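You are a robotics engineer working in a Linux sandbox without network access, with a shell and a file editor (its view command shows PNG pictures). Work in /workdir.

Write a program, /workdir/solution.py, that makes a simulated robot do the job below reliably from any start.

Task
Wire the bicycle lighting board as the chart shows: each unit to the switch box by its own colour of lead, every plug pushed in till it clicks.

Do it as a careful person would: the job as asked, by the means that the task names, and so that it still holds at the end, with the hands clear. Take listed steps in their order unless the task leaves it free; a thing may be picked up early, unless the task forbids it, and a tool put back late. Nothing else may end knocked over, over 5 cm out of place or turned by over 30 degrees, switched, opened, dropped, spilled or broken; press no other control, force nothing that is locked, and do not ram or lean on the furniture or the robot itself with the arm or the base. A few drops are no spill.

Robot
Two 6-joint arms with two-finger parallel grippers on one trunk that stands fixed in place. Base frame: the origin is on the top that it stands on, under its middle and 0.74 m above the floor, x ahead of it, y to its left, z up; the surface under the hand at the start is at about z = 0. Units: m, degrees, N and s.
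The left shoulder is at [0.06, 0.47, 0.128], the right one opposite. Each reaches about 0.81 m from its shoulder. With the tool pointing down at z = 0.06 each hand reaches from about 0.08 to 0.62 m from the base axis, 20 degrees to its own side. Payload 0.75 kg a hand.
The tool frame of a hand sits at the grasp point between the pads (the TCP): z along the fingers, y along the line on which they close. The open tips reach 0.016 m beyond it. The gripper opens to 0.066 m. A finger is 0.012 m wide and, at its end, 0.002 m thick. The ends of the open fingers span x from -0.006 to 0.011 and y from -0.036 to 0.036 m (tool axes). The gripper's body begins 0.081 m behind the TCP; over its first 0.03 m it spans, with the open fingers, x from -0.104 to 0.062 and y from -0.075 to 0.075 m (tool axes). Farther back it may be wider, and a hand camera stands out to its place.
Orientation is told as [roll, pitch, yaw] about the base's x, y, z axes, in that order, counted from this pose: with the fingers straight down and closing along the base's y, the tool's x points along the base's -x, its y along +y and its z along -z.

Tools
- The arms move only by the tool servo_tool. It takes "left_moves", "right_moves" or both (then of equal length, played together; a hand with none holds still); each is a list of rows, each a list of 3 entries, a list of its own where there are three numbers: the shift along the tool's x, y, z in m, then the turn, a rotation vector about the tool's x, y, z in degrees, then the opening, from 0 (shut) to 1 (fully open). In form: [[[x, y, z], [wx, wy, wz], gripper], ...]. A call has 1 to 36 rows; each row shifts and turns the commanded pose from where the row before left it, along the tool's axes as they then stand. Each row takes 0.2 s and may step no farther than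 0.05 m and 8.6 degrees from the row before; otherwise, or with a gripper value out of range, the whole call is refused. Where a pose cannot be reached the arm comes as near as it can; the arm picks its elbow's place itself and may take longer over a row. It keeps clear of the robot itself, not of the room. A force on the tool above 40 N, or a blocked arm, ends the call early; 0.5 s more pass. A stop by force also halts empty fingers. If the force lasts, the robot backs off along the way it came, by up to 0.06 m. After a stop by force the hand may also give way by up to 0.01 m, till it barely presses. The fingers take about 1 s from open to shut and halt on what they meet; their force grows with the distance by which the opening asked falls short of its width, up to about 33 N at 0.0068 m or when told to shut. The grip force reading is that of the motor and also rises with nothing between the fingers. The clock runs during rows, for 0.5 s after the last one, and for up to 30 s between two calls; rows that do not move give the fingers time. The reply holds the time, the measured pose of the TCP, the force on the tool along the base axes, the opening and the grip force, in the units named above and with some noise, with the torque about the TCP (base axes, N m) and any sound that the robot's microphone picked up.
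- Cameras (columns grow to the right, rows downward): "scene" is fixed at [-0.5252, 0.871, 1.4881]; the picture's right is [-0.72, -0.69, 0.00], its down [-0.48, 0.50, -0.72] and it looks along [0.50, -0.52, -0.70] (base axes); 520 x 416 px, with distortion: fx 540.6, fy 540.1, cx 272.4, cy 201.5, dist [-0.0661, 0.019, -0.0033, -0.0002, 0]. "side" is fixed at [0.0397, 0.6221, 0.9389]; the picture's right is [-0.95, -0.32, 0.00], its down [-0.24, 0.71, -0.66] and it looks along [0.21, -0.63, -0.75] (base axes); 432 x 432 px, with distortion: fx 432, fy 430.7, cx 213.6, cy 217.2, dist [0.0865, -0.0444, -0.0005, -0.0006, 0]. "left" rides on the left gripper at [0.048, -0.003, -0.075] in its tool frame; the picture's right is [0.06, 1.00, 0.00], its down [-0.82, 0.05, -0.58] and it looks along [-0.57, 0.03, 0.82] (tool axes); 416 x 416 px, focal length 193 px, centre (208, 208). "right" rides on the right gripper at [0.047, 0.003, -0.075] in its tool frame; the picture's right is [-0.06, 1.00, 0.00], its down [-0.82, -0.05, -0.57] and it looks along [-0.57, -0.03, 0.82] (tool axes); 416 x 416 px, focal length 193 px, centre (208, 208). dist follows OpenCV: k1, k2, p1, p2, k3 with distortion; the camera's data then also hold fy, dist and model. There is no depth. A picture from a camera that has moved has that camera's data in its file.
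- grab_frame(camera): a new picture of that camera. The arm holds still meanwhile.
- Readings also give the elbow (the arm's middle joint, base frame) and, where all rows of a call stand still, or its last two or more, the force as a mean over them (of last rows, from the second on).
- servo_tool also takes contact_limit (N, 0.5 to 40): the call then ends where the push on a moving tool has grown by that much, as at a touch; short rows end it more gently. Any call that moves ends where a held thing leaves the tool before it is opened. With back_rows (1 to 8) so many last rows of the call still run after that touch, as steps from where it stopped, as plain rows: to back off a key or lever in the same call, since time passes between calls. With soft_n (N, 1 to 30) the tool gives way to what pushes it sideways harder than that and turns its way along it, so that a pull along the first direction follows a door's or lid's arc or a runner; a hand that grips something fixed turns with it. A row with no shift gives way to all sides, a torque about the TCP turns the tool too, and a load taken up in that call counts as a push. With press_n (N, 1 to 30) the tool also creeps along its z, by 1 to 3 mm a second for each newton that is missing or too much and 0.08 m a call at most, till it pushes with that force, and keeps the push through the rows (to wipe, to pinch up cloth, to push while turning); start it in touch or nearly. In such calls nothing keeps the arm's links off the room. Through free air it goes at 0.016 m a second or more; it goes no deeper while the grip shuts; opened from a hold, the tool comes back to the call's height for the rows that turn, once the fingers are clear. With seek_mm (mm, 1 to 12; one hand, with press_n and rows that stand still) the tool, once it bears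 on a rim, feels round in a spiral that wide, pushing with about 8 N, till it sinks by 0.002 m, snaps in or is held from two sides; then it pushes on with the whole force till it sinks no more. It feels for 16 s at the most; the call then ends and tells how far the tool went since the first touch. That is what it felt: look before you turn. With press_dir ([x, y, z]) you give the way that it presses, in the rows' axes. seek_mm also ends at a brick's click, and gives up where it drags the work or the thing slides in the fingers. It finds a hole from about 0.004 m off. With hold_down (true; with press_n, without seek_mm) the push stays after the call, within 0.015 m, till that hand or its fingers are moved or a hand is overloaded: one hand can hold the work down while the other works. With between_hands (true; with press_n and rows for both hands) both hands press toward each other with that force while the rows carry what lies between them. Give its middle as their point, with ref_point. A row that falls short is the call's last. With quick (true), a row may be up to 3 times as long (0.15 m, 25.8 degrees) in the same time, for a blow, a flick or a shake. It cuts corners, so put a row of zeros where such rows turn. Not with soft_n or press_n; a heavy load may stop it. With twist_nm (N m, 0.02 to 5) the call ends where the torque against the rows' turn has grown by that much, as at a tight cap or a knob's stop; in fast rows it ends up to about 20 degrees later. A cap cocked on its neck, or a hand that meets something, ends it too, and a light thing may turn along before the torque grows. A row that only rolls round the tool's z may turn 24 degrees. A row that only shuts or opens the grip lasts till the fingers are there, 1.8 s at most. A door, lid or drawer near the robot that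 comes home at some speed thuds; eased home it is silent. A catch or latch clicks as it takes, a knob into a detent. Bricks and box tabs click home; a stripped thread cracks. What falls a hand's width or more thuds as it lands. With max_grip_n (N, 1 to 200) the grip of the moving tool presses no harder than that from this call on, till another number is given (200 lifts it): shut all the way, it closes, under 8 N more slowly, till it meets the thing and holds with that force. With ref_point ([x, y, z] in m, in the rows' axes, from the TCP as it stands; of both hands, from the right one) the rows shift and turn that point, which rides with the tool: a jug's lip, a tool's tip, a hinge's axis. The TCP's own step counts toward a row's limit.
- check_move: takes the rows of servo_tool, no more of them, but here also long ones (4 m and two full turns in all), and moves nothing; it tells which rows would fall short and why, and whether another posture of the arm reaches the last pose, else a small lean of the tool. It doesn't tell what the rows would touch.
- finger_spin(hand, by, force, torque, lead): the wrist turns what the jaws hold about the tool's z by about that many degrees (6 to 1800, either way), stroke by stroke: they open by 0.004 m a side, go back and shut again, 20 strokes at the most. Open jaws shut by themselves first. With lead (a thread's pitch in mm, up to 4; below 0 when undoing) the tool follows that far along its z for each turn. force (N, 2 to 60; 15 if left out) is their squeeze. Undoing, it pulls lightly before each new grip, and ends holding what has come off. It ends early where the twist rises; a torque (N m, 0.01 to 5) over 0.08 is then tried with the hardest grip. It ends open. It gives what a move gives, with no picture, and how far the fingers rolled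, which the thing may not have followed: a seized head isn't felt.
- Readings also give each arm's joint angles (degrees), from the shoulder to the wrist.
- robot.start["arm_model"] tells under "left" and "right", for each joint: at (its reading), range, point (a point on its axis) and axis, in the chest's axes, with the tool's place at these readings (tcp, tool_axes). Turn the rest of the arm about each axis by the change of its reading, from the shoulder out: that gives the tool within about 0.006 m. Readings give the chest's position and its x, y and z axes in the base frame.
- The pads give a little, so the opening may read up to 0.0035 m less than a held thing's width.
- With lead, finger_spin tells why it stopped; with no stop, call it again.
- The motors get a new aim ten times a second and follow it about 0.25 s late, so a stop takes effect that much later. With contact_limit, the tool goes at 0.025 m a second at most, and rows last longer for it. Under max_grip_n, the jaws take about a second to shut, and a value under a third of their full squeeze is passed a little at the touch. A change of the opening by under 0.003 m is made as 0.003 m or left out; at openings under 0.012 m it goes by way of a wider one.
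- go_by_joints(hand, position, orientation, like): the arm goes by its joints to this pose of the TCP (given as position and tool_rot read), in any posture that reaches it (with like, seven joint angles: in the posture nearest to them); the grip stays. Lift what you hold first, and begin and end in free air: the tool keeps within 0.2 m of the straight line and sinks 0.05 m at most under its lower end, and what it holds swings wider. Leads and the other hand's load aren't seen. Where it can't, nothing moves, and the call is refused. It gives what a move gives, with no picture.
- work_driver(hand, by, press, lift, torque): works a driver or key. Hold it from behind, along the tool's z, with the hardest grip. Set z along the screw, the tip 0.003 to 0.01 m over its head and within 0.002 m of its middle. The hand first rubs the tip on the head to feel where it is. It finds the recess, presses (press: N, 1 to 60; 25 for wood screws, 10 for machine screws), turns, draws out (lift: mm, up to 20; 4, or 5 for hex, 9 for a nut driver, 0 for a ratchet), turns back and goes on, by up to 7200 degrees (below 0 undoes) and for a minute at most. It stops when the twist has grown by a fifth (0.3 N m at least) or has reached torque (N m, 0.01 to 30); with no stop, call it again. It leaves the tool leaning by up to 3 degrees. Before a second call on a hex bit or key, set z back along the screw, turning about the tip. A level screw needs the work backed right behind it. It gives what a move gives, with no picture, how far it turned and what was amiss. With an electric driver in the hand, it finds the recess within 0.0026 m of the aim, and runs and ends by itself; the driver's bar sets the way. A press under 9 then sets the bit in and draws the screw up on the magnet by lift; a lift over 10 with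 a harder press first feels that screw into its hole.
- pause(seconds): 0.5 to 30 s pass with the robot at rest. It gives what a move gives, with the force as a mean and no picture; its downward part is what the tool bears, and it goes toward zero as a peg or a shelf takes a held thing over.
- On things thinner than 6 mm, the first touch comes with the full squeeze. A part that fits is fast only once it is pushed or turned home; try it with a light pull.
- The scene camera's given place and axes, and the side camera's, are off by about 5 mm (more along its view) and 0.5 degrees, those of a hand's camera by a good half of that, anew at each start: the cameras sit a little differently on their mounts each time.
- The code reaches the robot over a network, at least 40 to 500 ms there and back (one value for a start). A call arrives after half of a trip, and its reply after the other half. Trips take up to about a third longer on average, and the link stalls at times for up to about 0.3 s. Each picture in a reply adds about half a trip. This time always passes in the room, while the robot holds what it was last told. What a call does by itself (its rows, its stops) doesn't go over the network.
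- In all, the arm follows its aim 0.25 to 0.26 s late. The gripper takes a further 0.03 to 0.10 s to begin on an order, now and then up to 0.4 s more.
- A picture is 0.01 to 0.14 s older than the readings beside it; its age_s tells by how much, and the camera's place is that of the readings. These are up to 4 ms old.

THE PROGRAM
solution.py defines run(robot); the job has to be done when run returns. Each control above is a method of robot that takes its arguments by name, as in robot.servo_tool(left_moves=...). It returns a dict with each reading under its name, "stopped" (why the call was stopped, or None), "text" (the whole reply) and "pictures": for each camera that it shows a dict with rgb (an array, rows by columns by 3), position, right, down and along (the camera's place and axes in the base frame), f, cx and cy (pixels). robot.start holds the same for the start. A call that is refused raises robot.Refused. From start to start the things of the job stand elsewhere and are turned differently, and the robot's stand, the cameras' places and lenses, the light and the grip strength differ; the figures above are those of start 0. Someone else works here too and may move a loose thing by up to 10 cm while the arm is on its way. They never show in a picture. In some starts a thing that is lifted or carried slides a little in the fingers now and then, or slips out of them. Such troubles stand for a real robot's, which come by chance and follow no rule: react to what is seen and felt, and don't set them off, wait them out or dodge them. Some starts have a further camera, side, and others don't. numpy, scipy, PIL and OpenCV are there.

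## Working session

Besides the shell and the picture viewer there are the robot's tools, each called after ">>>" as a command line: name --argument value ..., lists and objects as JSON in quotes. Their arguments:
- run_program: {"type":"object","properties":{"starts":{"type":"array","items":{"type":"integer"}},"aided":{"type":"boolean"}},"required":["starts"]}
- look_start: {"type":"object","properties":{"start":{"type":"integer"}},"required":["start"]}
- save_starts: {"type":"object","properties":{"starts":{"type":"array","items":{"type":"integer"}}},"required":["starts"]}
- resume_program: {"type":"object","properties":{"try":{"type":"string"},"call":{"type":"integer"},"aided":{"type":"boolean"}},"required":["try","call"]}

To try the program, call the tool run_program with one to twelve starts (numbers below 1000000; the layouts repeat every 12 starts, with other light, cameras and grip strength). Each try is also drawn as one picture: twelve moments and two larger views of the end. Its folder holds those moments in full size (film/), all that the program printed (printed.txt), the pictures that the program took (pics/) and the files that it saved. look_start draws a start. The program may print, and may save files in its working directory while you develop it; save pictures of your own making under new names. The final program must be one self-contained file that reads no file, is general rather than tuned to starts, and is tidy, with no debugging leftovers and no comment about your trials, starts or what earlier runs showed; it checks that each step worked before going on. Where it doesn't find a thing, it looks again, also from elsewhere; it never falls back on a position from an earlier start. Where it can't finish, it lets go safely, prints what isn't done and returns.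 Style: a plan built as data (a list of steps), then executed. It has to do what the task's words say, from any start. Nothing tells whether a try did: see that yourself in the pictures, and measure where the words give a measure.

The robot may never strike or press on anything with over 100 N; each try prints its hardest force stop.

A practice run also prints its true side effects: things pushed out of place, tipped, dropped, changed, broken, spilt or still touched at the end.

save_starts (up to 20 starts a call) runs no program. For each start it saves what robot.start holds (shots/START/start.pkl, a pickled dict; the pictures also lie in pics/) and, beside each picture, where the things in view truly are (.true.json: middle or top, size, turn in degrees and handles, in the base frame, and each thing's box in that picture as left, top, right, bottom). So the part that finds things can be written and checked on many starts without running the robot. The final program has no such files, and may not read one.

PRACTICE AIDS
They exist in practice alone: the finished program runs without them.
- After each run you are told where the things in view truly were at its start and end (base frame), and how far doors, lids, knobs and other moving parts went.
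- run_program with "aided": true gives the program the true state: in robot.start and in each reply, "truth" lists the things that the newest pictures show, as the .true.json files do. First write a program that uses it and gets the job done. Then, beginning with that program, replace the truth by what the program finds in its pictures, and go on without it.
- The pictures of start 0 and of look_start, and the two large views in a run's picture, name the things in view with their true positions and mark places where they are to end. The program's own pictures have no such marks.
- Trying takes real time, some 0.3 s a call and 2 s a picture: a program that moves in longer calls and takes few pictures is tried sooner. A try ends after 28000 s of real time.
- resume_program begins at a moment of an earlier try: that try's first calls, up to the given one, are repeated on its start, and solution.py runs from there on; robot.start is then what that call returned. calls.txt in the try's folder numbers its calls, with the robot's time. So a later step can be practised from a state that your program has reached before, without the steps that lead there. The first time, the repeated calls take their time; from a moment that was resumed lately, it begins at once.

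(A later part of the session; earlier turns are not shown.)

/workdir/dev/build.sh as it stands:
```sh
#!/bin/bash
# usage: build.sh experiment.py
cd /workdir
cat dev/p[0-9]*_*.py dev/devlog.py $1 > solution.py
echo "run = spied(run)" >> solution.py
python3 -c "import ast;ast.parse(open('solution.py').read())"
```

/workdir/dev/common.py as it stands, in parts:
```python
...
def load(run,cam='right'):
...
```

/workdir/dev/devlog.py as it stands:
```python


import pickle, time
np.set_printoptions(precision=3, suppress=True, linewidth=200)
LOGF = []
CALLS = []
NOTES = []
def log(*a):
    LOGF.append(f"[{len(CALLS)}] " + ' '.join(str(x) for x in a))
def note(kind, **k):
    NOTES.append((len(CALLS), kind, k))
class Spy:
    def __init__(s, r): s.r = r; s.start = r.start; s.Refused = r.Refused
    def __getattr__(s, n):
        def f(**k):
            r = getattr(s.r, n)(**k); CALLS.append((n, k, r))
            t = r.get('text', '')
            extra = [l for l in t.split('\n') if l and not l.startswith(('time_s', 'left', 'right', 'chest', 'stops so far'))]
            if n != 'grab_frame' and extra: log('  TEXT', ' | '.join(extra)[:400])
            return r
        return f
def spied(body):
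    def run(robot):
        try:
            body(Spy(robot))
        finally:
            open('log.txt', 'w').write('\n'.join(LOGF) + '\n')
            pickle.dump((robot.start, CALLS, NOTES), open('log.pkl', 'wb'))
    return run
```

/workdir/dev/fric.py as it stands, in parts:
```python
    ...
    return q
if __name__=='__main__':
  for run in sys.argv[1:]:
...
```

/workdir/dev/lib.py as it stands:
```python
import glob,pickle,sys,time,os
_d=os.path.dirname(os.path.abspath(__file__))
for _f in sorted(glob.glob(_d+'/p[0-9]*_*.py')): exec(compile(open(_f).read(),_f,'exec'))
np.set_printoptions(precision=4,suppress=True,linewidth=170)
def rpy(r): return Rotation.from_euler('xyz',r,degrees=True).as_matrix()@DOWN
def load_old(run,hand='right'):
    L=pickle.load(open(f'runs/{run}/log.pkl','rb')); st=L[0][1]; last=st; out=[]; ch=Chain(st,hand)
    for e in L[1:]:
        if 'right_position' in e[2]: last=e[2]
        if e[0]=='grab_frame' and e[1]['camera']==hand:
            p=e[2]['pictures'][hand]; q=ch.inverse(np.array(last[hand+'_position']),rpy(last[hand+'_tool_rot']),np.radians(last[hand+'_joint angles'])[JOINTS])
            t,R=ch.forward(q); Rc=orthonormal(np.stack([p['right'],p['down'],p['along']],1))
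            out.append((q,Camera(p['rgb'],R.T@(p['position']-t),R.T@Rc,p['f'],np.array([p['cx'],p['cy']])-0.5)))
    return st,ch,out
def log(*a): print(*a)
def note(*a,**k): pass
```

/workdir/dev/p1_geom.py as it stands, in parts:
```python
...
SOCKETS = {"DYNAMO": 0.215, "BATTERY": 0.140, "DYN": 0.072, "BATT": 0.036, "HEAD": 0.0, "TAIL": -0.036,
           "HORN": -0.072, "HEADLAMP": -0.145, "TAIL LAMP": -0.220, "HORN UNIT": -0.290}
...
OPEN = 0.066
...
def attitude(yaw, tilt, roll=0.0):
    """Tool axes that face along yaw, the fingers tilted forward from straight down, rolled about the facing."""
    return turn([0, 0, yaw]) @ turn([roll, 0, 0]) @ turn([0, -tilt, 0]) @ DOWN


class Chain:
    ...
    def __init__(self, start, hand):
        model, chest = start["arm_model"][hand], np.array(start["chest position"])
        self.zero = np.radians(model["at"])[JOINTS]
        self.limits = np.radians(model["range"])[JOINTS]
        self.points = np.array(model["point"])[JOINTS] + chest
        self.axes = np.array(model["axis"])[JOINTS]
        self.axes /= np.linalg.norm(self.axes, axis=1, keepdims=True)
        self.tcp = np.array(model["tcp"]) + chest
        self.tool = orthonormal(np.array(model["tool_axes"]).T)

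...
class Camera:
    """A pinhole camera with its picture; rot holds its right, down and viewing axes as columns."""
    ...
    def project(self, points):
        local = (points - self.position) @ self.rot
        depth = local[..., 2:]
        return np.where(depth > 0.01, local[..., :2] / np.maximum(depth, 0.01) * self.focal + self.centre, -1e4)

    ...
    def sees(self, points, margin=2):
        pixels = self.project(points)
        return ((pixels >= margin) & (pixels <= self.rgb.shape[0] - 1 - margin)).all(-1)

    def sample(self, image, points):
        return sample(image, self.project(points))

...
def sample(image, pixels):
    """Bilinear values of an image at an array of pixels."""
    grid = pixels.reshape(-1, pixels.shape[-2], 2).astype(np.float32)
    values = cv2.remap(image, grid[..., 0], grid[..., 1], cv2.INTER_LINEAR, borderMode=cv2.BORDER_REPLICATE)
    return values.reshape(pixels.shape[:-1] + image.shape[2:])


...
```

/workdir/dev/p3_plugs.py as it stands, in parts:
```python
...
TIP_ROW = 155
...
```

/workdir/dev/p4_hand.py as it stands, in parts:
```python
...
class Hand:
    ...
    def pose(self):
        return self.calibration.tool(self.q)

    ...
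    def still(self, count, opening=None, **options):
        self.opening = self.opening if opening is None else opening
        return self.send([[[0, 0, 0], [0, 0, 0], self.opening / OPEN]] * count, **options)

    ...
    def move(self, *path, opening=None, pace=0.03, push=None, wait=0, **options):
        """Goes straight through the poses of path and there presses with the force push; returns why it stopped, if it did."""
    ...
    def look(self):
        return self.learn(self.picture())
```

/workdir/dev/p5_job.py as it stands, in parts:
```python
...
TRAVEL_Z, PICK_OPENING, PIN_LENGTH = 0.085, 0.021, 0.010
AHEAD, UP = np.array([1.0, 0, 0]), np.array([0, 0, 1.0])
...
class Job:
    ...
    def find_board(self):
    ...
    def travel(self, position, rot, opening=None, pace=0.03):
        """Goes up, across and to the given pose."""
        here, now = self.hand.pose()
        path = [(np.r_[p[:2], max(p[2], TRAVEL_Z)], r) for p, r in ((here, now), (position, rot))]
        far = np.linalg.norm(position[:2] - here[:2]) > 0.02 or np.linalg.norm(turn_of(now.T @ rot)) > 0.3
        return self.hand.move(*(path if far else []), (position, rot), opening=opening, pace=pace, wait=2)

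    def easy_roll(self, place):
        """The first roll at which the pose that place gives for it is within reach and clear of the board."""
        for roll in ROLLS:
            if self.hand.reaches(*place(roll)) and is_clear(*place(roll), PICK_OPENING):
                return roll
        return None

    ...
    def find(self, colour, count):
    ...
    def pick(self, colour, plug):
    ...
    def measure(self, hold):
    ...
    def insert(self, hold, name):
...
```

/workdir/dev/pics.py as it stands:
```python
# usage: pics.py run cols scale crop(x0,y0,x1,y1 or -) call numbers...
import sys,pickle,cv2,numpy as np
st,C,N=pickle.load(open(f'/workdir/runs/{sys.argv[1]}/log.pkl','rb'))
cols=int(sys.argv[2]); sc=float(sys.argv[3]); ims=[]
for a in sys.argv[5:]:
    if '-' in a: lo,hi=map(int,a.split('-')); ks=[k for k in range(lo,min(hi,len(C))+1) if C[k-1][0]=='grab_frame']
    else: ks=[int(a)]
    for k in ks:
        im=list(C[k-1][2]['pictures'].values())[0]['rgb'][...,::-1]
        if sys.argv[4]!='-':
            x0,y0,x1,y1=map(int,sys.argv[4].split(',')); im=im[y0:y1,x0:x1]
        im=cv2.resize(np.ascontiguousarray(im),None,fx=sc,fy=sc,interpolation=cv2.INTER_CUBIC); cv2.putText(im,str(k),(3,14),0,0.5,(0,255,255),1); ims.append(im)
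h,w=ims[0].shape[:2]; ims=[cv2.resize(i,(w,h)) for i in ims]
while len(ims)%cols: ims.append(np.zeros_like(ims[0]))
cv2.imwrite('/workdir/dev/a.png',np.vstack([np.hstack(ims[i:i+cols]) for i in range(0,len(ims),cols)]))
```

```bash
cd /workdir; cat > dev/mosaic.py <<'EOF'
import sys
sys.path.insert(0,'/workdir/dev')
from lib import *
def cam_of(d): return Camera(d['rgb'],d['position'],d['rot'],d['focal'],d['centre'])
def mosaic(cams,cell=0.002):
    x,y=np.meshgrid(np.arange(0.02,-0.44,-cell),np.arange(0.36,-0.44,-cell),indexing='ij')
    P=np.stack([x,y,np.full_like(x,0.003)],-1); out=np.zeros(x.shape+(3,),np.float32); best=np.full(x.shape,1e9)
    for c in cams:
        px=c.project(P); ok=c.sees(P,1)&(px[...,1]<TIP_ROW)
        d=np.linalg.norm(P-c.position,axis=-1); use=ok&(d<best); best[use]=d[use]
        out[use]=c.sample(c.rgb.astype(np.float32),P)[use]
    im=np.ascontiguousarray(out[...,::-1].clip(0,255).astype(np.uint8))
    for n,sy in SOCKETS.items(): cv2.circle(im,(int((0.36-sy)/cell),int(0.02/cell)),3,(0,255,0),-1)
    for gx in (-0.1,-0.2,-0.3,-0.4): cv2.line(im,(0,int((0.02-gx)/cell)),(8,int((0.02-gx)/cell)),(0,255,255),1)
    return im
if __name__=='__main__':
    ims=[]
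    for run in sys.argv[2:]:
        st,C,N=pickle.load(open(f'/workdir/runs/{run}/log.pkl','rb'))
        im=mosaic([cam_of(k['cam']) for n,kind,k in N if kind=='survey'][-6:]); cv2.putText(im,run,(3,225),0,0.4,(0,255,255),1); ims.append(im)
    cols=int(sys.argv[1])
    while len(ims)%cols: ims.append(np.zeros_like(ims[0]))
    cv2.imwrite('/workdir/dev/a.png',np.vstack([np.hstack(ims[i:i+cols]) for i in range(0,len(ims),cols)]))
EOF
python3 dev/mosaic.py 4 $(for i in 0 1 2 3 4 5 6 7 8 9 10 11; do echo 012_start$i; done); for i in 0 1 2 3 4 5 6 7 8 9 10 11; do tail -1 runs/012_start$i/log.txt; done
```

```text
[29] [ 0.409 -0.15  -0.005  0.002  0.006  0.009]
[29] [ 0.423 -0.157 -0.001  0.005  0.    -0.004]
[29] [ 0.417 -0.164  0.001  0.002 -0.002 -0.02 ]
[29] [ 0.41  -0.154  0.002  0.    -0.006  0.004]
[29] [ 0.407 -0.151 -0.001 -0.001  0.002  0.011]
[29] [ 0.411 -0.152  0.001 -0.    -0.01   0.008]
[29] [ 0.416 -0.146 -0.001 -0.004 -0.009  0.017]
[29] [ 0.456 -0.152  0.001 -0.002 -0.005  0.005]
[29] [ 0.411 -0.163  0.002  0.004 -0.001 -0.019]
[29] [ 0.463 -0.154  0.004  0.001 -0.005 -0.001]
[29] [ 0.405 -0.147  0.002 -0.005 -0.002  0.012]
[29] [ 0.414 -0.15  -0.003  0.001  0.003  0.011]
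```

View /workdir/dev/a.png

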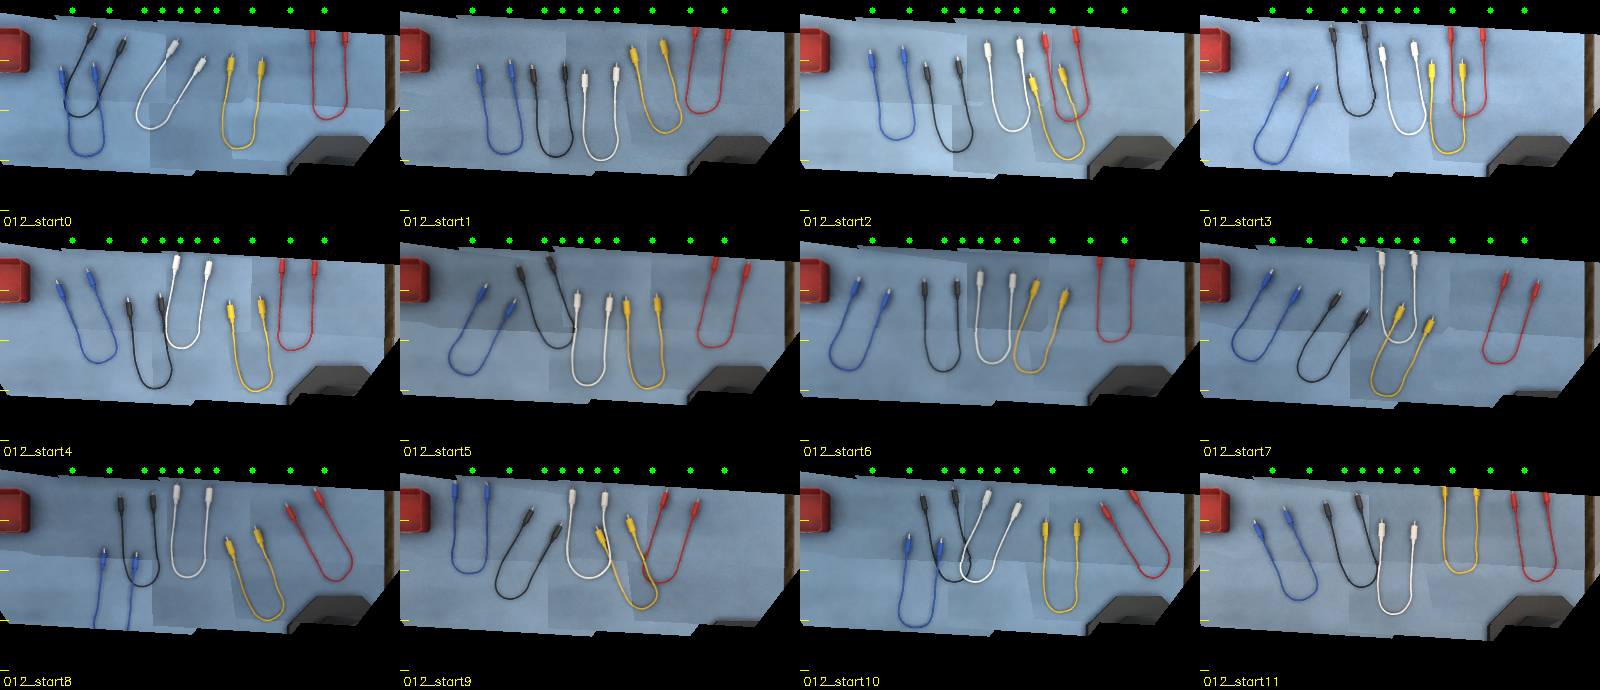

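```bash
cd /workdir; cat > dev/t12.py <<'EOF'
from mosaic import *
ims=[]
for s,cx,cy in [(0,-0.17,0.2),(2,-0.18,-0.16),(3,-0.18,-0.16),(7,-0.17,-0.04),(8,-0.2,0.1),(9,-0.17,-0.06),(9,-0.2,-0.14),(10,-0.19,0.06)]:
    st,C,N=pickle.load(open(f'/workdir/runs/012_start{s}/log.pkl','rb'))
    cams=[cam_of(k['cam']) for n,kind,k in N if kind=='survey']
    p=np.array([cx,cy,0.003]); c=min(cams,key=lambda c:np.linalg.norm(c.project(p)-[208,85]))
    x,y=np.meshgrid(cx-np.arange(-0.075,0.075,0.0004),cy-np.arange(-0.075,0.075,0.0004),indexing='ij')
    im=np.ascontiguousarray(c.sample(c.rgb,np.stack([x,y,x*0+0.003],-1))[...,::-1]); cv2.putText(im,str(s),(3,14),0,0.5,(0,255,255),1); ims.append(im)
cv2.imwrite('/workdir/dev/a.png',np.vstack([np.hstack(ims[:4]),np.hstack(ims[4:])]))
st=pickle.load(open('/workdir/runs/012_start0/log.pkl','rb'))[0]
print(st['arm_model']['right']['range'])
print([t for t in st['truth'] if 'blue' in str(t)][:3])
EOF
cd dev; python3 t12.py
```

```text
[[-175.0, 175.0], [-104.0, 70.0], [0.0, 0.0], [2.0, 178.0], [-175.0, 175.0], [-105.0, 126.0], [-175.0, 175.0]]
[{'name': 'blue lead', 'centre': [0.184, 0.035, 0.004], 'corners': [[0.127, 0.054, 0.002], [0.133, 0.004, 0.002], [0.266, 0.012, 0.006], [0.258, 0.076, 0.007]], 'top_z': 0.007}, {'name': 'blue plug', 'centre': [0.279, 0.079, 0.006], 'size': [0.012, 0.012, 0.046], 'yaw': 98.0, 'tilt': 89, 'foot_top_z': [0.0, 0.013]}, {'name': 'blue plug', 'centre': [0.286, 0.015, 0.006], 'size': [0.012, 0.012, 0.046], 'yaw': 98.0, 'tilt': 89, 'foot_top_z': [0.0, 0.013]}]
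```

View /workdir/dev/a.png

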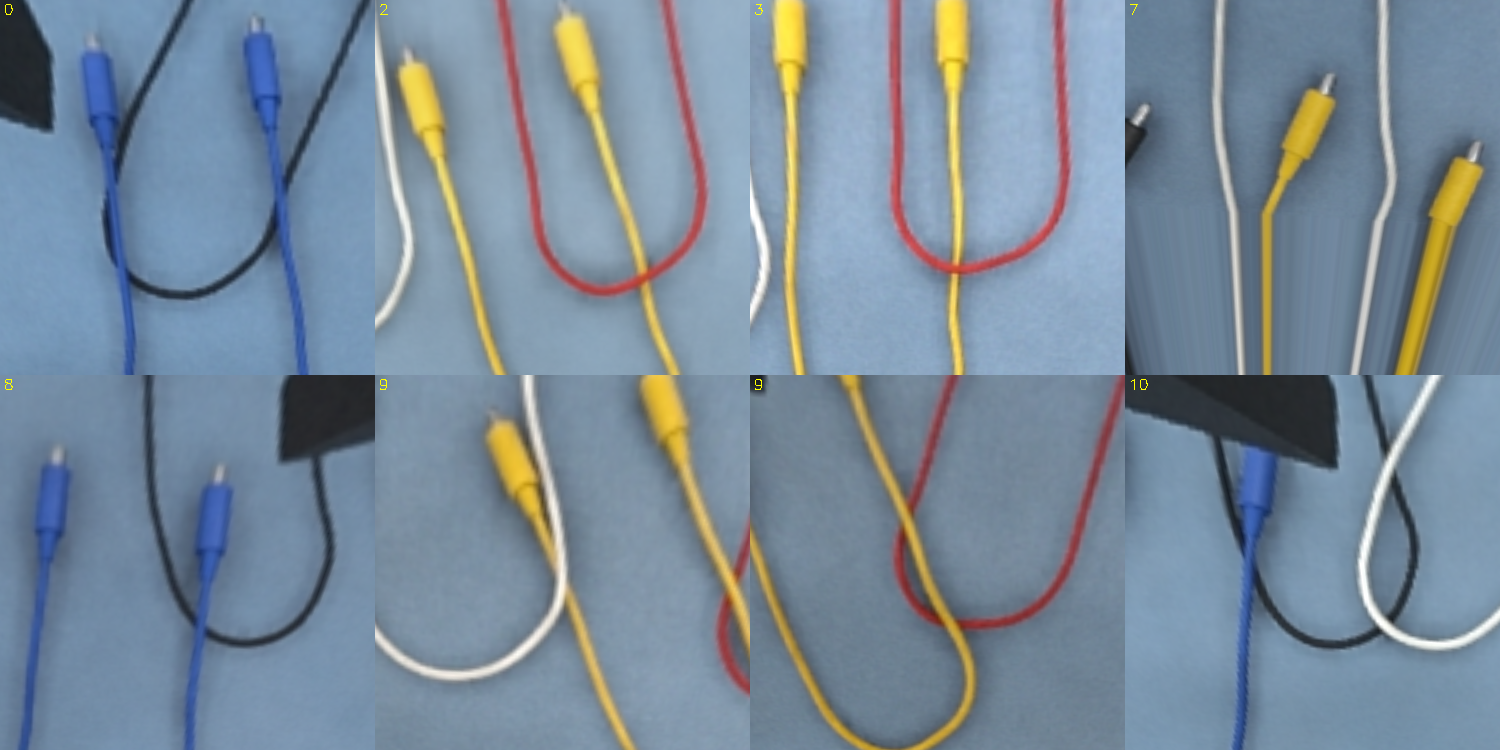

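```bash
cd /workdir; cat > dev/e6.py <<'EOF'

def overview(job):
    hand = job.hand
    for x, y in [(-0.06, -0.22), (-0.06, -0.03), (-0.06, 0.16), (-0.24, 0.14), (-0.26, -0.02), (-0.2, -0.17)]:
        def place(roll):
            rot = attitude(0, np.radians(5), roll)
            return np.array([x, y, 0]) - 0.2 * rot[:, 2], rot
        job.travel(*place(job.easy_roll(place)), opening=OPEN)
        note('survey', cam=hand.look().__dict__)

def at(job, hold, x, y, z, yaw=0):
    def place(roll):
        rot = attitude(np.radians(yaw), hold.tilt, roll)
        return np.array([x, y, z]) - rot @ hold.centre, rot
    return place(job.easy_roll(place) or 0)

def release(job):
    hand = job.hand
    hand.still(1, PICK_OPENING)
    p, r = hand.pose(); hand.move((p + 0.05 * UP, r), pace=0.02)

def run(robot):
    job = Job(robot); hand = job.hand
    job.find_board()
    job.find('blue', 2)
    for plug in sorted(job.seen['blue'], key=lambda p: p[1]):
        hold = job.pick('blue', plug)
        hand.move(at(job, hold, plug[0], plug[1], 0.04), at(job, hold, -0.235, plug[1], 0.04), at(job, hold, -0.235, plug[1], 0.009), pace=0.02, wait=1)
        release(job)
        robot.grab_frame(camera='scene')
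    job.find('red', 2)
    plug = max(job.seen['red'], key=lambda p: p[1])
    hold = job.pick('red', plug)
    log(hand.move(at(job, hold, -0.1, plug[1], 0.12), at(job, hold, -0.1, plug[1] - 0.02, 0.3), at(job, hold, -0.1, plug[1] - 0.02, 0.45), pace=0.03, wait=2))
    robot.grab_frame(camera='scene'); job.measure(hold)
    log(hand.move(at(job, hold, -0.04, 0.0, 0.45), pace=0.025, wait=4))
    robot.grab_frame(camera='scene')
    log(hand.move(at(job, hold, -0.04, 0.0, 0.39), at(job, hold, -0.14, 0.02, 0.27), pace=0.02, wait=1))
    robot.grab_frame(camera='scene')
    log(hand.move(at(job, hold, -0.16, 0.1, 0.16), at(job, hold, -0.1, 0.14, 0.08), pace=0.02, wait=1))
    robot.grab_frame(camera='scene')
    job.insert(hold, 'BATTERY')
    overview(job)
EOF
dev/build.sh dev/e6.py
```

```text
(no output)
```

>>> run_program --starts '[13,14,18]' --aided true

```text
start 13: the program ran to its end; ended at 174 s after 99 calls; force stops 1, the hardest at 53 N; side effects: light blue lead is still touched; picture: runs/013_start13/film.png
truly, at the start (base frame, m): blue lead middle [0.189, -0.001, 0.003]; blue plug middle [0.282, 0.046, 0.006], turned 99.0 degrees; blue plug middle [0.291, -0.017, 0.006], turned 99.0 degrees; black lead middle [0.186, -0.101, 0.003]; black plug middle [0.282, -0.061, 0.006], turned 99.0 degrees; black plug middle [0.287, -0.124, 0.006], turned 94.0 degrees; white lead middle [0.18, -0.195, 0.003]; white plug middle [0.273, -0.164, 0.006], turned 90.0 degrees; white plug middle [0.286, -0.226, 0.006], turned 87.0 degrees; yellow lead middle [0.233, -0.316, 0.003]; yellow plug middle [0.322, -0.261, 0.006], turned 104.0 degrees; yellow plug middle [0.337, -0.323, 0.006], turned 104.0 degrees; red lead middle [0.271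, -0.404, 0.003]; red plug middle [0.374, -0.386, 0.006], turned 82.0 degrees; red plug middle [0.365, -0.449, 0.006], turned 82.0 degrees; thumb lever middle [0.246, 0.386, 0.056], turned to -0.0 degrees (shut 0.0, open 24.0)
truly, at the end (base frame, m): blue lead middle [0.096, 0.033, 0.003]; blue plug middle [0.183, 0.044, 0.006], turned 69.0 degrees; blue plug middle [0.197, -0.033, 0.006], turned 65.0 degrees; black lead middle [0.186, -0.101, 0.003]; black plug middle [0.282, -0.061, 0.006], turned 98.0 degrees; black plug middle [0.287, -0.124, 0.006], turned 94.0 degrees; white lead middle [0.18, -0.195, 0.003]; white plug middle [0.273, -0.164, 0.006], turned 88.0 degrees; white plug middle [0.286, -0.226, 0.006], turned 87.0 degrees; yellow lead middle [0.233, -0.316, 0.003]; yellow plug middle [0.322, -0.261, 0.006], turned 104.0 degrees; yellow plug middle [0.337, -0.323, 0.006], turned 104.0 degrees; red lead middle [0.248, -0.029, 0.018]; red plug middle [0.4, -0.015, 0.046], turned 91.0 degrees; red plug middle [0.213, -0.145, 0.008], turned 28.0 degrees; thumb lever middle [0.246, 0.386, 0.056], turned to -0.0 degrees (shut 0.0, open 24.0)
truly, parts that move: thumb lever turns from 0 (shut) to 24 (open) degrees: -0 at the start, -0 to -0 on the way, -0 at the end

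start 14: the program crashed; ended at 56 s after 38 calls; force stops 0; side effects: none; picture: runs/013_start14/film.png
truly, at the start (base frame, m): blue lead middle [0.218, 0.015, 0.003]; blue plug middle [0.311, 0.061, 0.006], turned 98.0 degrees; blue plug middle [0.32, -0.003, 0.006], turned 98.0 degrees; black lead middle [0.195, -0.099, 0.003]; black plug middle [0.287, -0.048, 0.006], turned 101.0 degrees; black plug middle [0.299, -0.111, 0.006], turned 101.0 degrees; white lead middle [0.237, -0.214, 0.003]; white plug middle [0.332, -0.17, 0.006], turned 97.0 degrees; white plug middle [0.34, -0.234, 0.006], turned 97.0 degrees; yellow lead middle [0.179, -0.318, 0.003]; yellow plug middle [0.265, -0.259, 0.006], turned 107.0 degrees; yellow plug middle [0.284, -0.321, 0.006], turned 106.0 degrees; red lead middle [0.257, -0.331, 0.004]; red plug middle [0.35, -0.283, 0.006], turned 100.0 degrees; red plug middle [0.361, -0.347, 0.006], turned 100.0 degrees; bell leaflet middle [0.572, 0.37, 0.133], turned -90.0 degrees
truly, at the end (base frame, m): blue lead middle [0.149, 0.071, 0.003]; blue plug middle [0.276, 0.056, 0.006], turned 74.0 degrees; blue plug middle [0.188, -0.01, 0.006], turned 63.0 degrees; black lead middle [0.195, -0.099, 0.003]; black plug middle [0.287, -0.048, 0.006], turned 101.0 degrees; black plug middle [0.299, -0.111, 0.006], turned 101.0 degrees; white lead middle [0.237, -0.214, 0.003]; white plug middle [0.332, -0.17, 0.006], turned 97.0 degrees; white plug middle [0.34, -0.234, 0.006], turned 97.0 degrees; yellow lead middle [0.179, -0.318, 0.003]; yellow plug middle [0.265, -0.259, 0.006], turned 107.0 degrees; yellow plug middle [0.284, -0.321, 0.006], turned 106.0 degrees; red lead middle [0.257, -0.331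, 0.004]; red plug middle [0.35, -0.283, 0.006], turned 100.0 degrees; red plug middle [0.361, -0.347, 0.006], turned 100.0 degrees; scrap tray middle [0.328, 0.2, 0.013], turned -90.0 degrees
Traceback (most recent call last):
  File "solution.py", line 733, in run
    body(Spy(robot))
    ~~~~^^^^^^^^^^^^
  File "solution.py", line 764, in run
    hold = job.pick('blue', plug)
  File "solution.py", line 636, in pick
    raise Trouble("plug gone")
<run_path>.Trouble: plug gone

start 18: the program ran to its end; ended at 132 s after 100 calls; force stops 0; side effects: none; picture: runs/013_start18/film.png
truly, at the start (base frame, m): blue lead middle [0.215, 0.1, 0.003]; blue plug middle [0.319, 0.093, 0.006], turned 68.0 degrees; blue plug middle [0.295, 0.033, 0.006], turned 68.0 degrees; black lead middle [0.217, -0.078, 0.003]; black plug middle [0.315, -0.043, 0.006], turned 92.0 degrees; black plug middle [0.317, -0.107, 0.006], turned 92.0 degrees; white lead middle [0.234, -0.181, 0.003]; white plug middle [0.335, -0.155, 0.006], turned 86.0 degrees; white plug middle [0.331, -0.219, 0.006], turned 86.0 degrees; yellow lead middle [0.213, -0.263, 0.003]; yellow plug middle [0.317, -0.263, 0.006], turned 72.0 degrees; yellow plug middle [0.297, -0.324, 0.006], turned 72.0 degrees; red lead middle [0.275, -0.422, 0.003]; red plug middle [0.375, -0.394, 0.006], turned 88.0 degrees; red plug middle [0.373, -0.458, 0.006], turned 88.0 degrees; bell leaflet middle [0.572, 0.37, 0.133], turned -90.0 degrees
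truly, at the end (base frame, m): blue lead middle [0.085, 0.072, 0.003]; blue plug middle [0.182, 0.098, 0.006], turned 86.0 degrees; blue plug middle [0.183, 0.018, 0.006], turned 73.0 degrees; black lead middle [0.217, -0.078, 0.003]; black plug middle [0.315, -0.043, 0.006], turned 91.0 degrees; black plug middle [0.317, -0.107, 0.006], turned 92.0 degrees; white lead middle [0.234, -0.181, 0.003]; white plug middle [0.335, -0.155, 0.006], turned 86.0 degrees; white plug middle [0.331, -0.219, 0.006], turned 86.0 degrees; yellow lead middle [0.213, -0.263, 0.003]; yellow plug middle [0.317, -0.263, 0.006], turned 72.0 degrees; yellow plug middle [0.297, -0.324, 0.006], turned 72.0 degrees; red lead middle [0.297, -0.066, 0.015]; red plug middle [0.4, -0.015, 0.046], turned 90.0 degrees; red plug middle [0.384, -0.12, 0.006], turned 91.0 degrees; bell leaflet middle [0.572, 0.37, 0.133], turned -90.0 degrees
truly, parts that move: thumb lever turns from 0 (shut) to 24 (open) degrees: -0 at the start, -0 to -0 on the way, -0 at the end
```

```bash
cd /workdir; cat > dev/t13.py <<'EOF'
from mosaic import *
rows=[]
for run in ('013_start13','013_start18'):
    st,C,N=pickle.load(open(f'/workdir/runs/{run}/log.pkl','rb'))
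    ims=[cv2.resize(np.ascontiguousarray(c[2]['pictures']['scene']['rgb'][20:330,130:400,::-1]),None,fx=1.1,fy=1.1) for c in C if c[0]=='grab_frame' and c[1]['camera']=='scene'][2:]
    m=mosaic([cam_of(k['cam']) for n,kind,k in N if kind=='survey']); m=cv2.copyMakeBorder(m,0,ims[0].shape[0]-m.shape[0],0,0,cv2.BORDER_CONSTANT)
    rows.append(np.hstack(ims+[m]))
cv2.imwrite('/workdir/dev/a.png',np.vstack(rows))
EOF
cd dev; python3 t13.py; cd ..; grep -v '] look\|survey' runs/013_start13/log.txt | cut -c1-200; grep -v '] look' runs/013_start14/log.txt | cut -c1-200 | tail -6
```

```text
[2] face 0.8266184329986572 [ 0.416 -0.172 -0.007] 0.0
[25] hover blue [-0.122  0.138  0.006  0.147  0.   ] [array([-0.131,  0.201,  0.006,  0.138,  0.   ]), array([-0.122,  0.137,  0.006,  0.145,  0.   ])]
[29] down [-0.667  0.512  1.513]
[31] grip 0.0106 26.8 [-3.656 -2.64  15.586] 20.433117195695083
[38] hover blue [-0.132  0.201  0.006  0.132  0.   ] [array([-0.151,  0.197,  0.006, -0.147,  0.   ])]
[42] down [-0.023  1.372  1.665]
[44] grip 0.0106 27.3 [-3.487 -0.804 15.832] 20.309815136549428
[51] hover red [-0.04  -0.231  0.006 -0.132  0.   ] [array([-0.039, -0.231,  0.006, -0.141,  0.   ]), array([-0.048, -0.295,  0.006, -0.137,  0.   ])]
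[55]   TEXT stopped in row 2 (right hand): the force on the tool passed its limit at 53 N (the readings are from after the stop); the commanded pose is now the measured one
[55] down [-0.981 -0.063  2.199]
[57] grip 0.0107 27.5 [-3.967 -0.393 18.64 ] 26.680775598258275
[59] None
[61] in hand [-0. -2.] -2.0 0.29 0.0107
[62] None
[64] None
[66] None
[69] in hand [ 1.1 -2. ] 3.2 0.39 0.0107
[73] approach BATTERY [-2.7  1.1  1.9] 0.0
[83]   TEXT heard: snap
[83] PUSH BATTERY True 1:[ 0.9 -1.4  0.3][-4 -7  0] 3:[ 1.5 -0.6 -3.3][-7 -8  1] 5:[ 2.2 -0.4 -3.3][-6 -5 -3] 7:[ 3.   0.  -1.8][-8 -4 -7] 9:[5.1 0.6 2. ][-10  -4  -6] 11:[5.5 1.  2.3][-9  3 -1] 13:[5
[21] survey -0.08 -0.04 {'black': [array([-126.,  106.]), array([-114.,   44.])], 'red': [array([ -53., -192.]), array([ -64., -128.])], 'yellow': [array([-129., -166.]), array([-148., -105.])], 'blue
[23] survey -0.08 0.16 {'black': [array([-126.,  107.]), array([-114.,   44.])], 'red': [array([ -53., -192.]), array([ -64., -128.])], 'yellow': [array([-129., -166.]), array([-148., -105.])], 'blue'
[25] hover blue [-0.093  0.152  0.006  0.145  0.   ] [array([-0.102,  0.216,  0.006,  0.147,  0.   ]), array([-0.093,  0.153,  0.006,  0.143,  0.   ])]
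[29] down [0.257 0.203 1.327]
[31] grip 0.0104 32.9 [-3.722 -2.497 15.427] 20.497362014656186
[38] hover blue [-0.103  0.216  0.006  0.14   0.   ] []
```

View /workdir/dev/a.png

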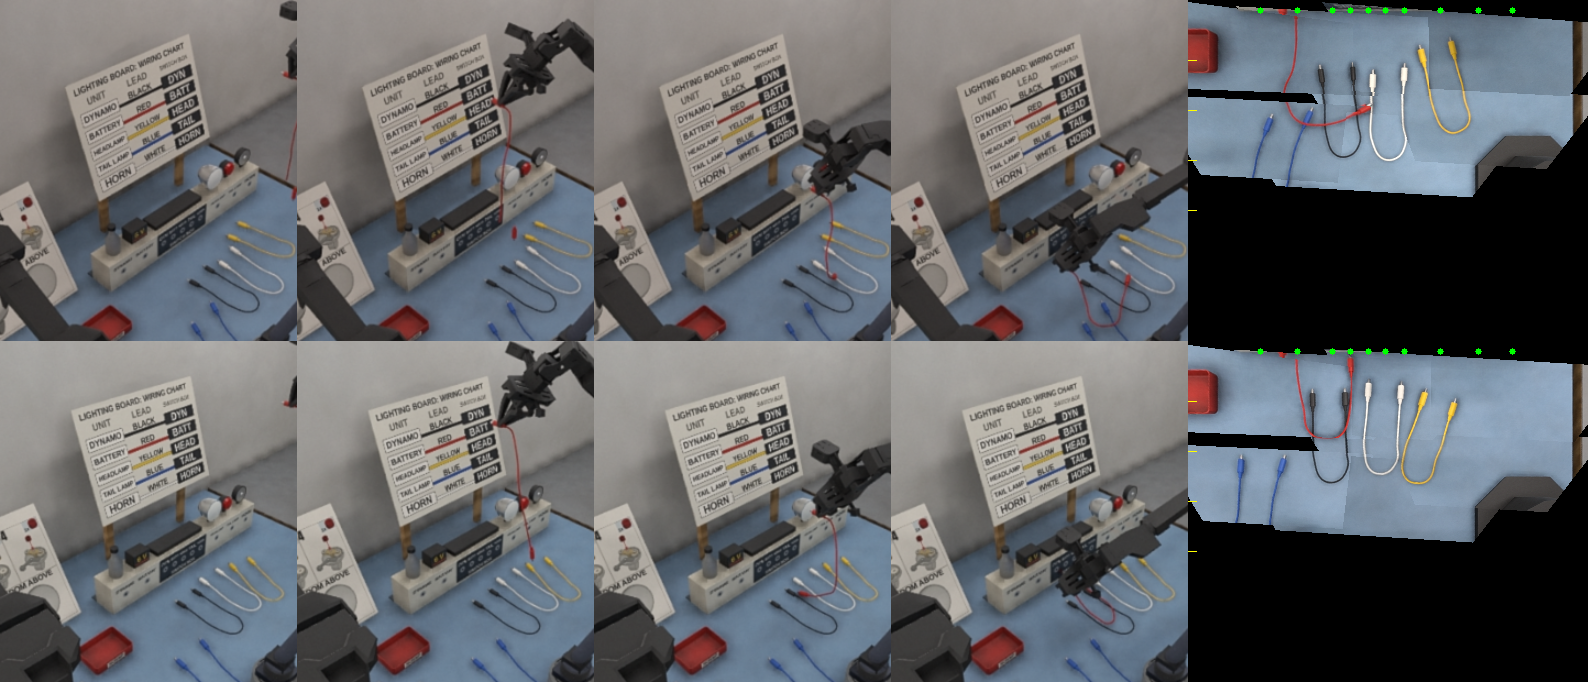

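```bash
cd /workdir; cat > dev/calls.py <<'EOF'
import sys,pickle,numpy as np
st,C,N=pickle.load(open(f'/workdir/runs/{sys.argv[1]}/log.pkl','rb'))
for k in range(int(sys.argv[2]),int(sys.argv[3])+1):
    n,a,r=C[k-1]
    if n=='grab_frame': print(k,'pic'); continue
    rows=a.get('right_moves',[])
    print(k,len(rows),(np.sum([x[0] for x in rows],0)*1e3).round(1),r['time_s'],r['right_position'],r['right_tool_rot'],'F',r['right_wrist_force'],r['right_grip_width'],np.round(r['right_joint angles']).astype(int),str(r['stopped'])[:40])
EOF
python3 dev/calls.py 013_start13 50 59; python3 dev/calls.py 013_start13 26 29; python3 dev/pics.py 013_start13 3 1 - 51-57; python3 - <<'EOF'
import pickle
st,C,N=pickle.load(open('/workdir/runs/013_start13/log.pkl','rb'))
print(C[54][2]['text'])
EOF
```

```text
50 21 [-208.6 -419.2   90.3] 87.2 [0.3646, -0.3928, 0.0561] [12.4, -23.2, -13.6] F [0.7, 0.7, 3.4] 0.0397 [ 14 -11   0 142   2  22  23] None
51 pic
52 3 [10.7 -4.3 22.4] 89.7 [0.3663, -0.3938, 0.0315] [10.1, -24.4, -13.8] F [1.4, 0.5, 3.1] 0.0207 [ 16  -6   0 144 -10  16  36] None
53 2 [ 6.4 -2.2 11. ] 91.0 [0.3644, -0.3939, 0.0184] [9.8, -24.2, -13.8] F [1.6, 0.8, 3.4] 0.0207 [ 16  -4   0 145 -13  13  39] None
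54 2 [ 1.9 -1.9  5.4] 92.4 [0.3645, -0.3936, 0.0167] [10.0, -24.5, -13.8] F [-18.3, -2.5, 30.6] 0.0209 [ 16  -4   0 146 -14  12  40] None
55 2 [-0.3 -0.7  2.3] 93.8 [0.3646, -0.3941, 0.0169] [10.0, -24.7, -13.8] F [-3.1, -1.3, 4.0] 0.0205 [ 16  -4   0 146 -14  12  41] stopped in row 2 (right hand): the force
56 pic
57 1 [0. 0. 0.] 95.8 [0.3641, -0.3936, 0.0168] [10.2, -24.4, -14.0] F [-1.5, -0.8, -0.1] 0.0107 [ 16  -4   0 146 -13  12  40] None
58 4 [-14.8   6.9 -29.4] 97.5 [0.3617, -0.3931, 0.0456] [10.4, -24.0, -14.0] F [0.3, 0.1, -5.4] 0.0107 [ 16 -10   0 144  -7  20  34] None
59 19 [-113.6  -16.6 -401. ] 102.3 [0.2977, -0.4108, 0.4584] [-0.1, -24.5, 0.2] F [-4.1, -1.0, -9.8] 0.0107 [ 21 -20   0  66  -9 111  16] None
26 4 [19.2 -2.2 25.4] 47.0 [0.2897, -0.0302, 0.0315] [-2.1, -19.0, 7.2] F [0.0, 1.8, 2.3] 0.021 [ 69  30   0  87 -21  57  73] None
27 2 [3.6 0.6 9.5] 48.3 [0.2886, -0.0297, 0.021] [-1.8, -18.8, 7.4] F [0.5, 2.0, 3.6] 0.021 [ 70  31   0  88 -21  56  74] None
28 2 [-1.2  0.4  1.8] 49.7 [0.2886, -0.0295, 0.0201] [-1.9, -18.8, 7.5] F [-1.8, -3.2, 5.7] 0.0209 [ 70  31   0  88 -21  56  74] None
29 2 [ 0.3 -0.   2.9] 51.1 [0.2887, -0.0288, 0.0201] [-1.9, -19.2, 8.0] F [-2.4, -4.1, 11.1] 0.02 [ 70  31   0  88 -22  55  74] None
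time_s: 93.8
left_position: [0.3008, 0.4702, 0.3242]
left_tool_rot: [0.2, 0.7, 0.1]
left_wrist_force: [0.7, -0.4, -1.2]
left_ft_torque: [0.01, 0.02, 0.02]
left_grip_width: 0.066
left_grasp_force: 0.0
left_joint angles: [0.1, -19.1, 0.0, 91.0, -0.2, 108.9, 0.1]
left_elbow: [0.018, 0.4698, 0.431]
right_position: [0.3646, -0.3941, 0.0169]
right_tool_rot: [10.0, -24.7, -13.8]
right_wrist_force: [-3.1, -1.3, 4.0]
right_ft_torque: [0.06, -0.13, -0.02]
right_grip_width: 0.0205
right_grasp_force: 0.1
right_joint angles: [15.9, -3.8, 0.0, 145.6, -14.5, 12.2, 40.9]
right_elbow: [0.0979, -0.4589, 0.4308]
right joints allow a turn about the tool's z of: [140.0, -220.0]
chest position: [-0.0002, -0.0, 0.128]
chest axes: [[1.0, 0.0001, 0.0001], [-0.0001, 1.0, -0.0001], [-0.0001, 0.0001, 1.0]]
stops so far: 1, the hardest at 53 N
stopped in row 2 (right hand): the force on the tool passed its limit at 53 N (the readings are from after the stop); the commanded pose is now the measured one
```

View /workdir/dev/a.png

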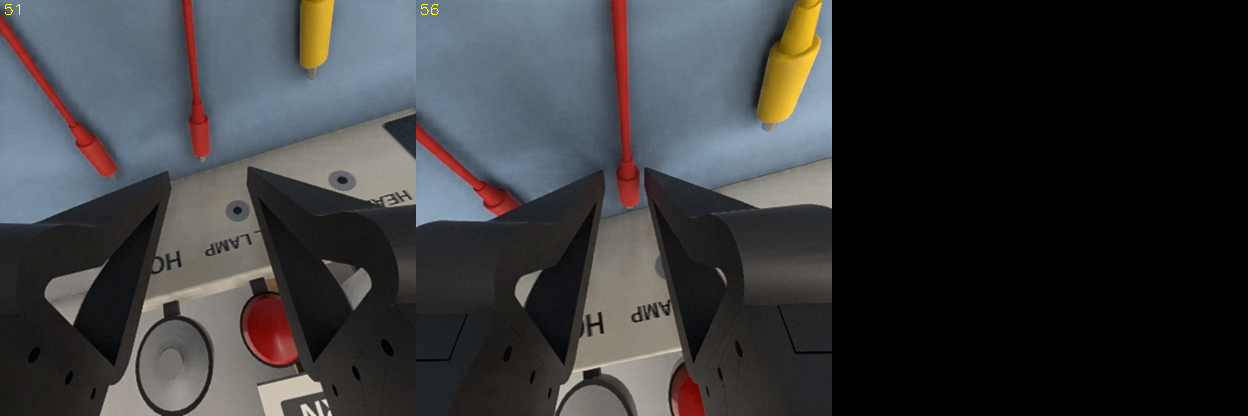

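```bash
cd /workdir; for r in 011_start1 011_start4 011_start6 013_start13 013_start18; do echo $r; grep PUSH runs/$r/log.txt | python3 -c "
import sys,re
for l in sys.stdin:
    h=l.split(' 1:')[0]; t=re.findall(r'(\d+):(\[[^\]]*\])(\[[^\]]*\])',l); print('  ',h,*[f'{a}:{b}{c}' for a,b,c in t[-2:]])
"; done; python3 dev/calls.py 011_start6 78 84; python3 - <<'EOF'
import pickle
st,C,N=pickle.load(open('/workdir/runs/011_start6/log.pkl','rb'))
print([l for l in C[81][2]['text'].split('\n') if not l.startswith('left')])
EOF
```

```text
011_start1
   [46] PUSH DYN True 15:[ 5.3  0.9 -0.6][-21 -10  -3] 17:[9.3 0.4 0.8][-15  -1  -3]
   [80] PUSH DYNAMO True 17:[ 5.   0.9 -2.2][-16   0  -7] 19:[9.4 0.4 0.8][-16   0 -11]
   [109] PUSH HORN True 15:[ 6.   0.5 -0.2][-17  -3  -3] 17:[10.1  0.2  1.2][-18  -3  -6]
   [138] PUSH HORN UNIT True 11:[ 6.5 -0.2 -0.5][-13  -1  -2] 13:[ 8.2 -0.1 -0.2][-18   0  -4]
   [169] PUSH BATTERY False 19:[4.5 0.6 0.7][-20  -7  -4] 21:[6.6 0.7 1.1][-20  -5  -4]
   [212] PUSH BATT False 19:[ 3.8  0.6 -0.4][-18   0  -3] 21:[ 4.   0.3 -0.4][-18   1  -4]
   [242] PUSH HEAD True 17:[5.7 0.7 1.5][-23  -9   5] 19:[9.2 0.4 0.8][-23  -6   1]
   [272] PUSH HEADLAMP True 13:[ 7.8  0.  -0.4][-15  -2  -2] 15:[ 9.7  0.2 -0.2][-18  -2  -2]
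   [301] PUSH TAIL LAMP True 15:[ 7.5  0.1 -0.3][-15  -1  -1] 17:[ 9.   0.3 -0.3][-22  -2  -3]
   [334] PUSH TAIL True 15:[ 3.8  0.5 -0.2][-19  -5  -5] 17:[7.7 0.3 2. ][-18  -5  -7]
011_start4
   [45] PUSH DYN True 13:[ 4.2  0.  -0.2][-15  -4   2] 15:[ 8.2 -0.1  0.3][-17  -6  -1]
   [79] PUSH DYNAMO True 17:[3.8 0.2 0.4][-16  -2  -1] 19:[ 7.9 -0.4  1.6][-15   3  -1]
   [106] PUSH HORN True 11:[ 5.4  0.  -0. ][-18  -6   3] 13:[ 8.6 -0.1 -0.6][-18  -6   0]
   [134] PUSH HORN UNIT True 9:[-0.7  0.  -0.4][-20   0   0] 11:[2.5 0.1 1.2][-20   0   0]
   [163] PUSH BATTERY True 15:[5.2 0.1 2.3][-22 -16   1] 17:[ 8.9 -0.1  0.7][-20 -10   3]
   [195] PUSH BATT True 17:[ 7.9 -0.2  0.3][-20  -5   8] 19:[12.4 -0.3 -0.9][-19  -4   5]
   [228] PUSH HEAD True 15:[ 4.8  0.3 -0.2][-17  -4   0] 17:[ 9.2 -0.   0.8][-13   0  -3]
   [257] PUSH HEADLAMP True 11:[ 6.6  0.1 -0.7][-21  -6   2] 13:[ 9.7 -0.3  0.4][-13  -2  -3]
   [291] PUSH TAIL LAMP True 13:[5.  0.  0.2][-20  -3   2] 15:[ 9.  -0.2  1.3][-14  -1  -2]
   [323] PUSH TAIL True 13:[ 3.2 -0.  -0.6][-20  -8  -4] 15:[ 7.5 -0.4  0.7][-16  -4  -4]
011_start6
   [47] PUSH DYN True 17:[4.5 0.8 0.1][-16  -2  -1] 19:[8.6 0.6 0.6][-14   2  -3]
   [82] PUSH DYNAMO False 19:[2.7 1.4 2.3][-21  -9  -4] 21:[ 3.2 -0.   1.9][-20  -4  -1]
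   [110] PUSH HORN True 13:[ 6.2  0.5 -0.3][-18  -5   2] 15:[10.   0.5 -0.2][-14  -2  -1]
   [140] PUSH HORN UNIT True 13:[ 6.4  0.2 -0.2][-20   0   1] 15:[10.  -0.  -0.3][-15  -1  -5]
   [170] PUSH BATTERY True 17:[4.  1.1 1.8][-17  -7  -2] 19:[7.9 1.  1.9][-18  -5   0]
   [203] PUSH BATT False 19:[4.9 1.  0. ][-21  -5   0] 21:[5.  1.1 0. ][-23  -6  -1]
013_start13
   [83] PUSH BATTERY True 17:[6.4 1.4 2.1][-17  -4   4] 19:[10.9  0.7  1. ][-17  -2   3]
013_start18
   [84] PUSH BATTERY False 19:[6.1 1.3 1.5][-20  -5   1] 21:[7.8 1.1 1.5][-22  -7   2]
78 3 [-7.6 -4.6  2.2] 106.3 [0.3888, 0.0549, 0.0568] [8.8, -21.9, -6.5] F [-8.3, 4.6, -7.2] 0.0108 [ 63  49   0  49 -19  67  73] None
79 3 [-7.3 -4.3  3.4] 107.6 [0.3897, 0.0546, 0.0577] [8.7, -22.0, -6.2] F [-13.2, -1.2, -7.6] 0.0108 [ 63  49   0  49 -19  67  73] None
80 3 [-6.2 -4.9  6.9] 108.9 [0.3898, 0.0546, 0.0582] [8.7, -22.0, -6.3] F [-13.5, 3.7, -3.8] 0.0104 [ 63  49   0  48 -19  67  73] None
81 3 [-4.4 -5.6  8. ] 110.3 [0.3898, 0.055, 0.0584] [8.7, -22.0, -6.3] F [-21.7, -10.6, -4.5] 0.0108 [ 63  49   0  48 -18  67  73] None
82 3 [-5.2 -5.   6.3] 111.4 [0.3903, 0.0537, 0.058] [8.9, -21.9, -6.7] F [-2.5, -3.9, 0.9] 0.0108 [ 63  49   0  49 -18  67  73] stopped in row 3 (right hand): the arm w
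83 pic
84 1 [ 1.   0.6 -2.1] 112.6 [0.3903, 0.0537, 0.058] [8.9, -21.9, -6.8] F [0.4, 1.2, -0.6] 0.0108 [ 63  49   0  49 -18  67  73] None
['time_s: 111.4', 'right_position: [0.3903, 0.0537, 0.058]', 'right_tool_rot: [8.9, -21.9, -6.7]', 'right_wrist_force: [-2.5, -3.9, 0.9]', 'right_mean force: [-19.72, -3.91, -0.57]', 'right_ft_torque: [0.01, -0.01, -0.03]', 'right_grip_width: 0.0108', 'right_grasp_force: 28.0', 'right_joint angles: [63.2, 48.7, 0.0, 48.9, -18.5, 67.0, 73.1]', 'right_elbow: [0.179, -0.234, 0.281]', "right joints allow a turn about the tool's z of: [100.0, -240.0]", 'chest position: [0.0, 0.0, 0.1279]', 'chest axes: [[1.0, -0.0001, 0.0], [0.0001, 1.0, 0.0], [0.0, 0.0, 1.0]]', 'stops so far: 1', 'stopped in row 3 (right hand): the arm was blocked; the commanded pose is now the measured one']
```

```bash
cd /workdir; python3 - <<'EOF'
import pickle
for run,a,b in (('013_start18',83,89),('011_start1',168,173)):
    st,C,N=pickle.load(open(f'/workdir/runs/{run}/log.pkl','rb'))
    for k in range(a,b):
        r=C[k-1][2]; print(run,k,C[k-1][0],r.get('right_position'),[l for l in r['text'].split('\n') if 'heard' in l], [x for x in r if not x.startswith(('left','right'))] if k==a+2 else '')
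print(C[169][2]['text'][:600])
EOF
sed -n 1,5p runs/013_start18/calls.txt | cut -c1-200
```

```text
013_start18 83 servo_tool [0.3909, -0.015, 0.0623] [] 
013_start18 84 servo_tool [0.3925, -0.0153, 0.0622] [] 
013_start18 85 grab_frame None [] ['stopped', 'text', 'taken', 'truth', 'pictures']
013_start18 86 servo_tool [0.3953, -0.0164, 0.0618] [] 
013_start18 87 servo_tool [0.3937, -0.0153, 0.062] [] 
013_start18 88 servo_tool [0.377, -0.0176, 0.0875] [] 
011_start1 168 servo_tool [0.393, -0.0231, 0.0604] [] 
011_start1 169 servo_tool [0.3951, -0.0231, 0.0607] [] 
011_start1 170 grab_frame None [] ['stopped', 'text', 'taken', 'pictures']
011_start1 171 servo_tool [0.3951, -0.024, 0.0612] [] 
011_start1 172 servo_tool [0.3951, -0.024, 0.0611] [] 
taken
1 2.8 s servo_tool
2 2.8 s grab_frame
3 4.5 s grab_frame
4 6.1 s servo_tool
5 6.2 s grab_frame
```

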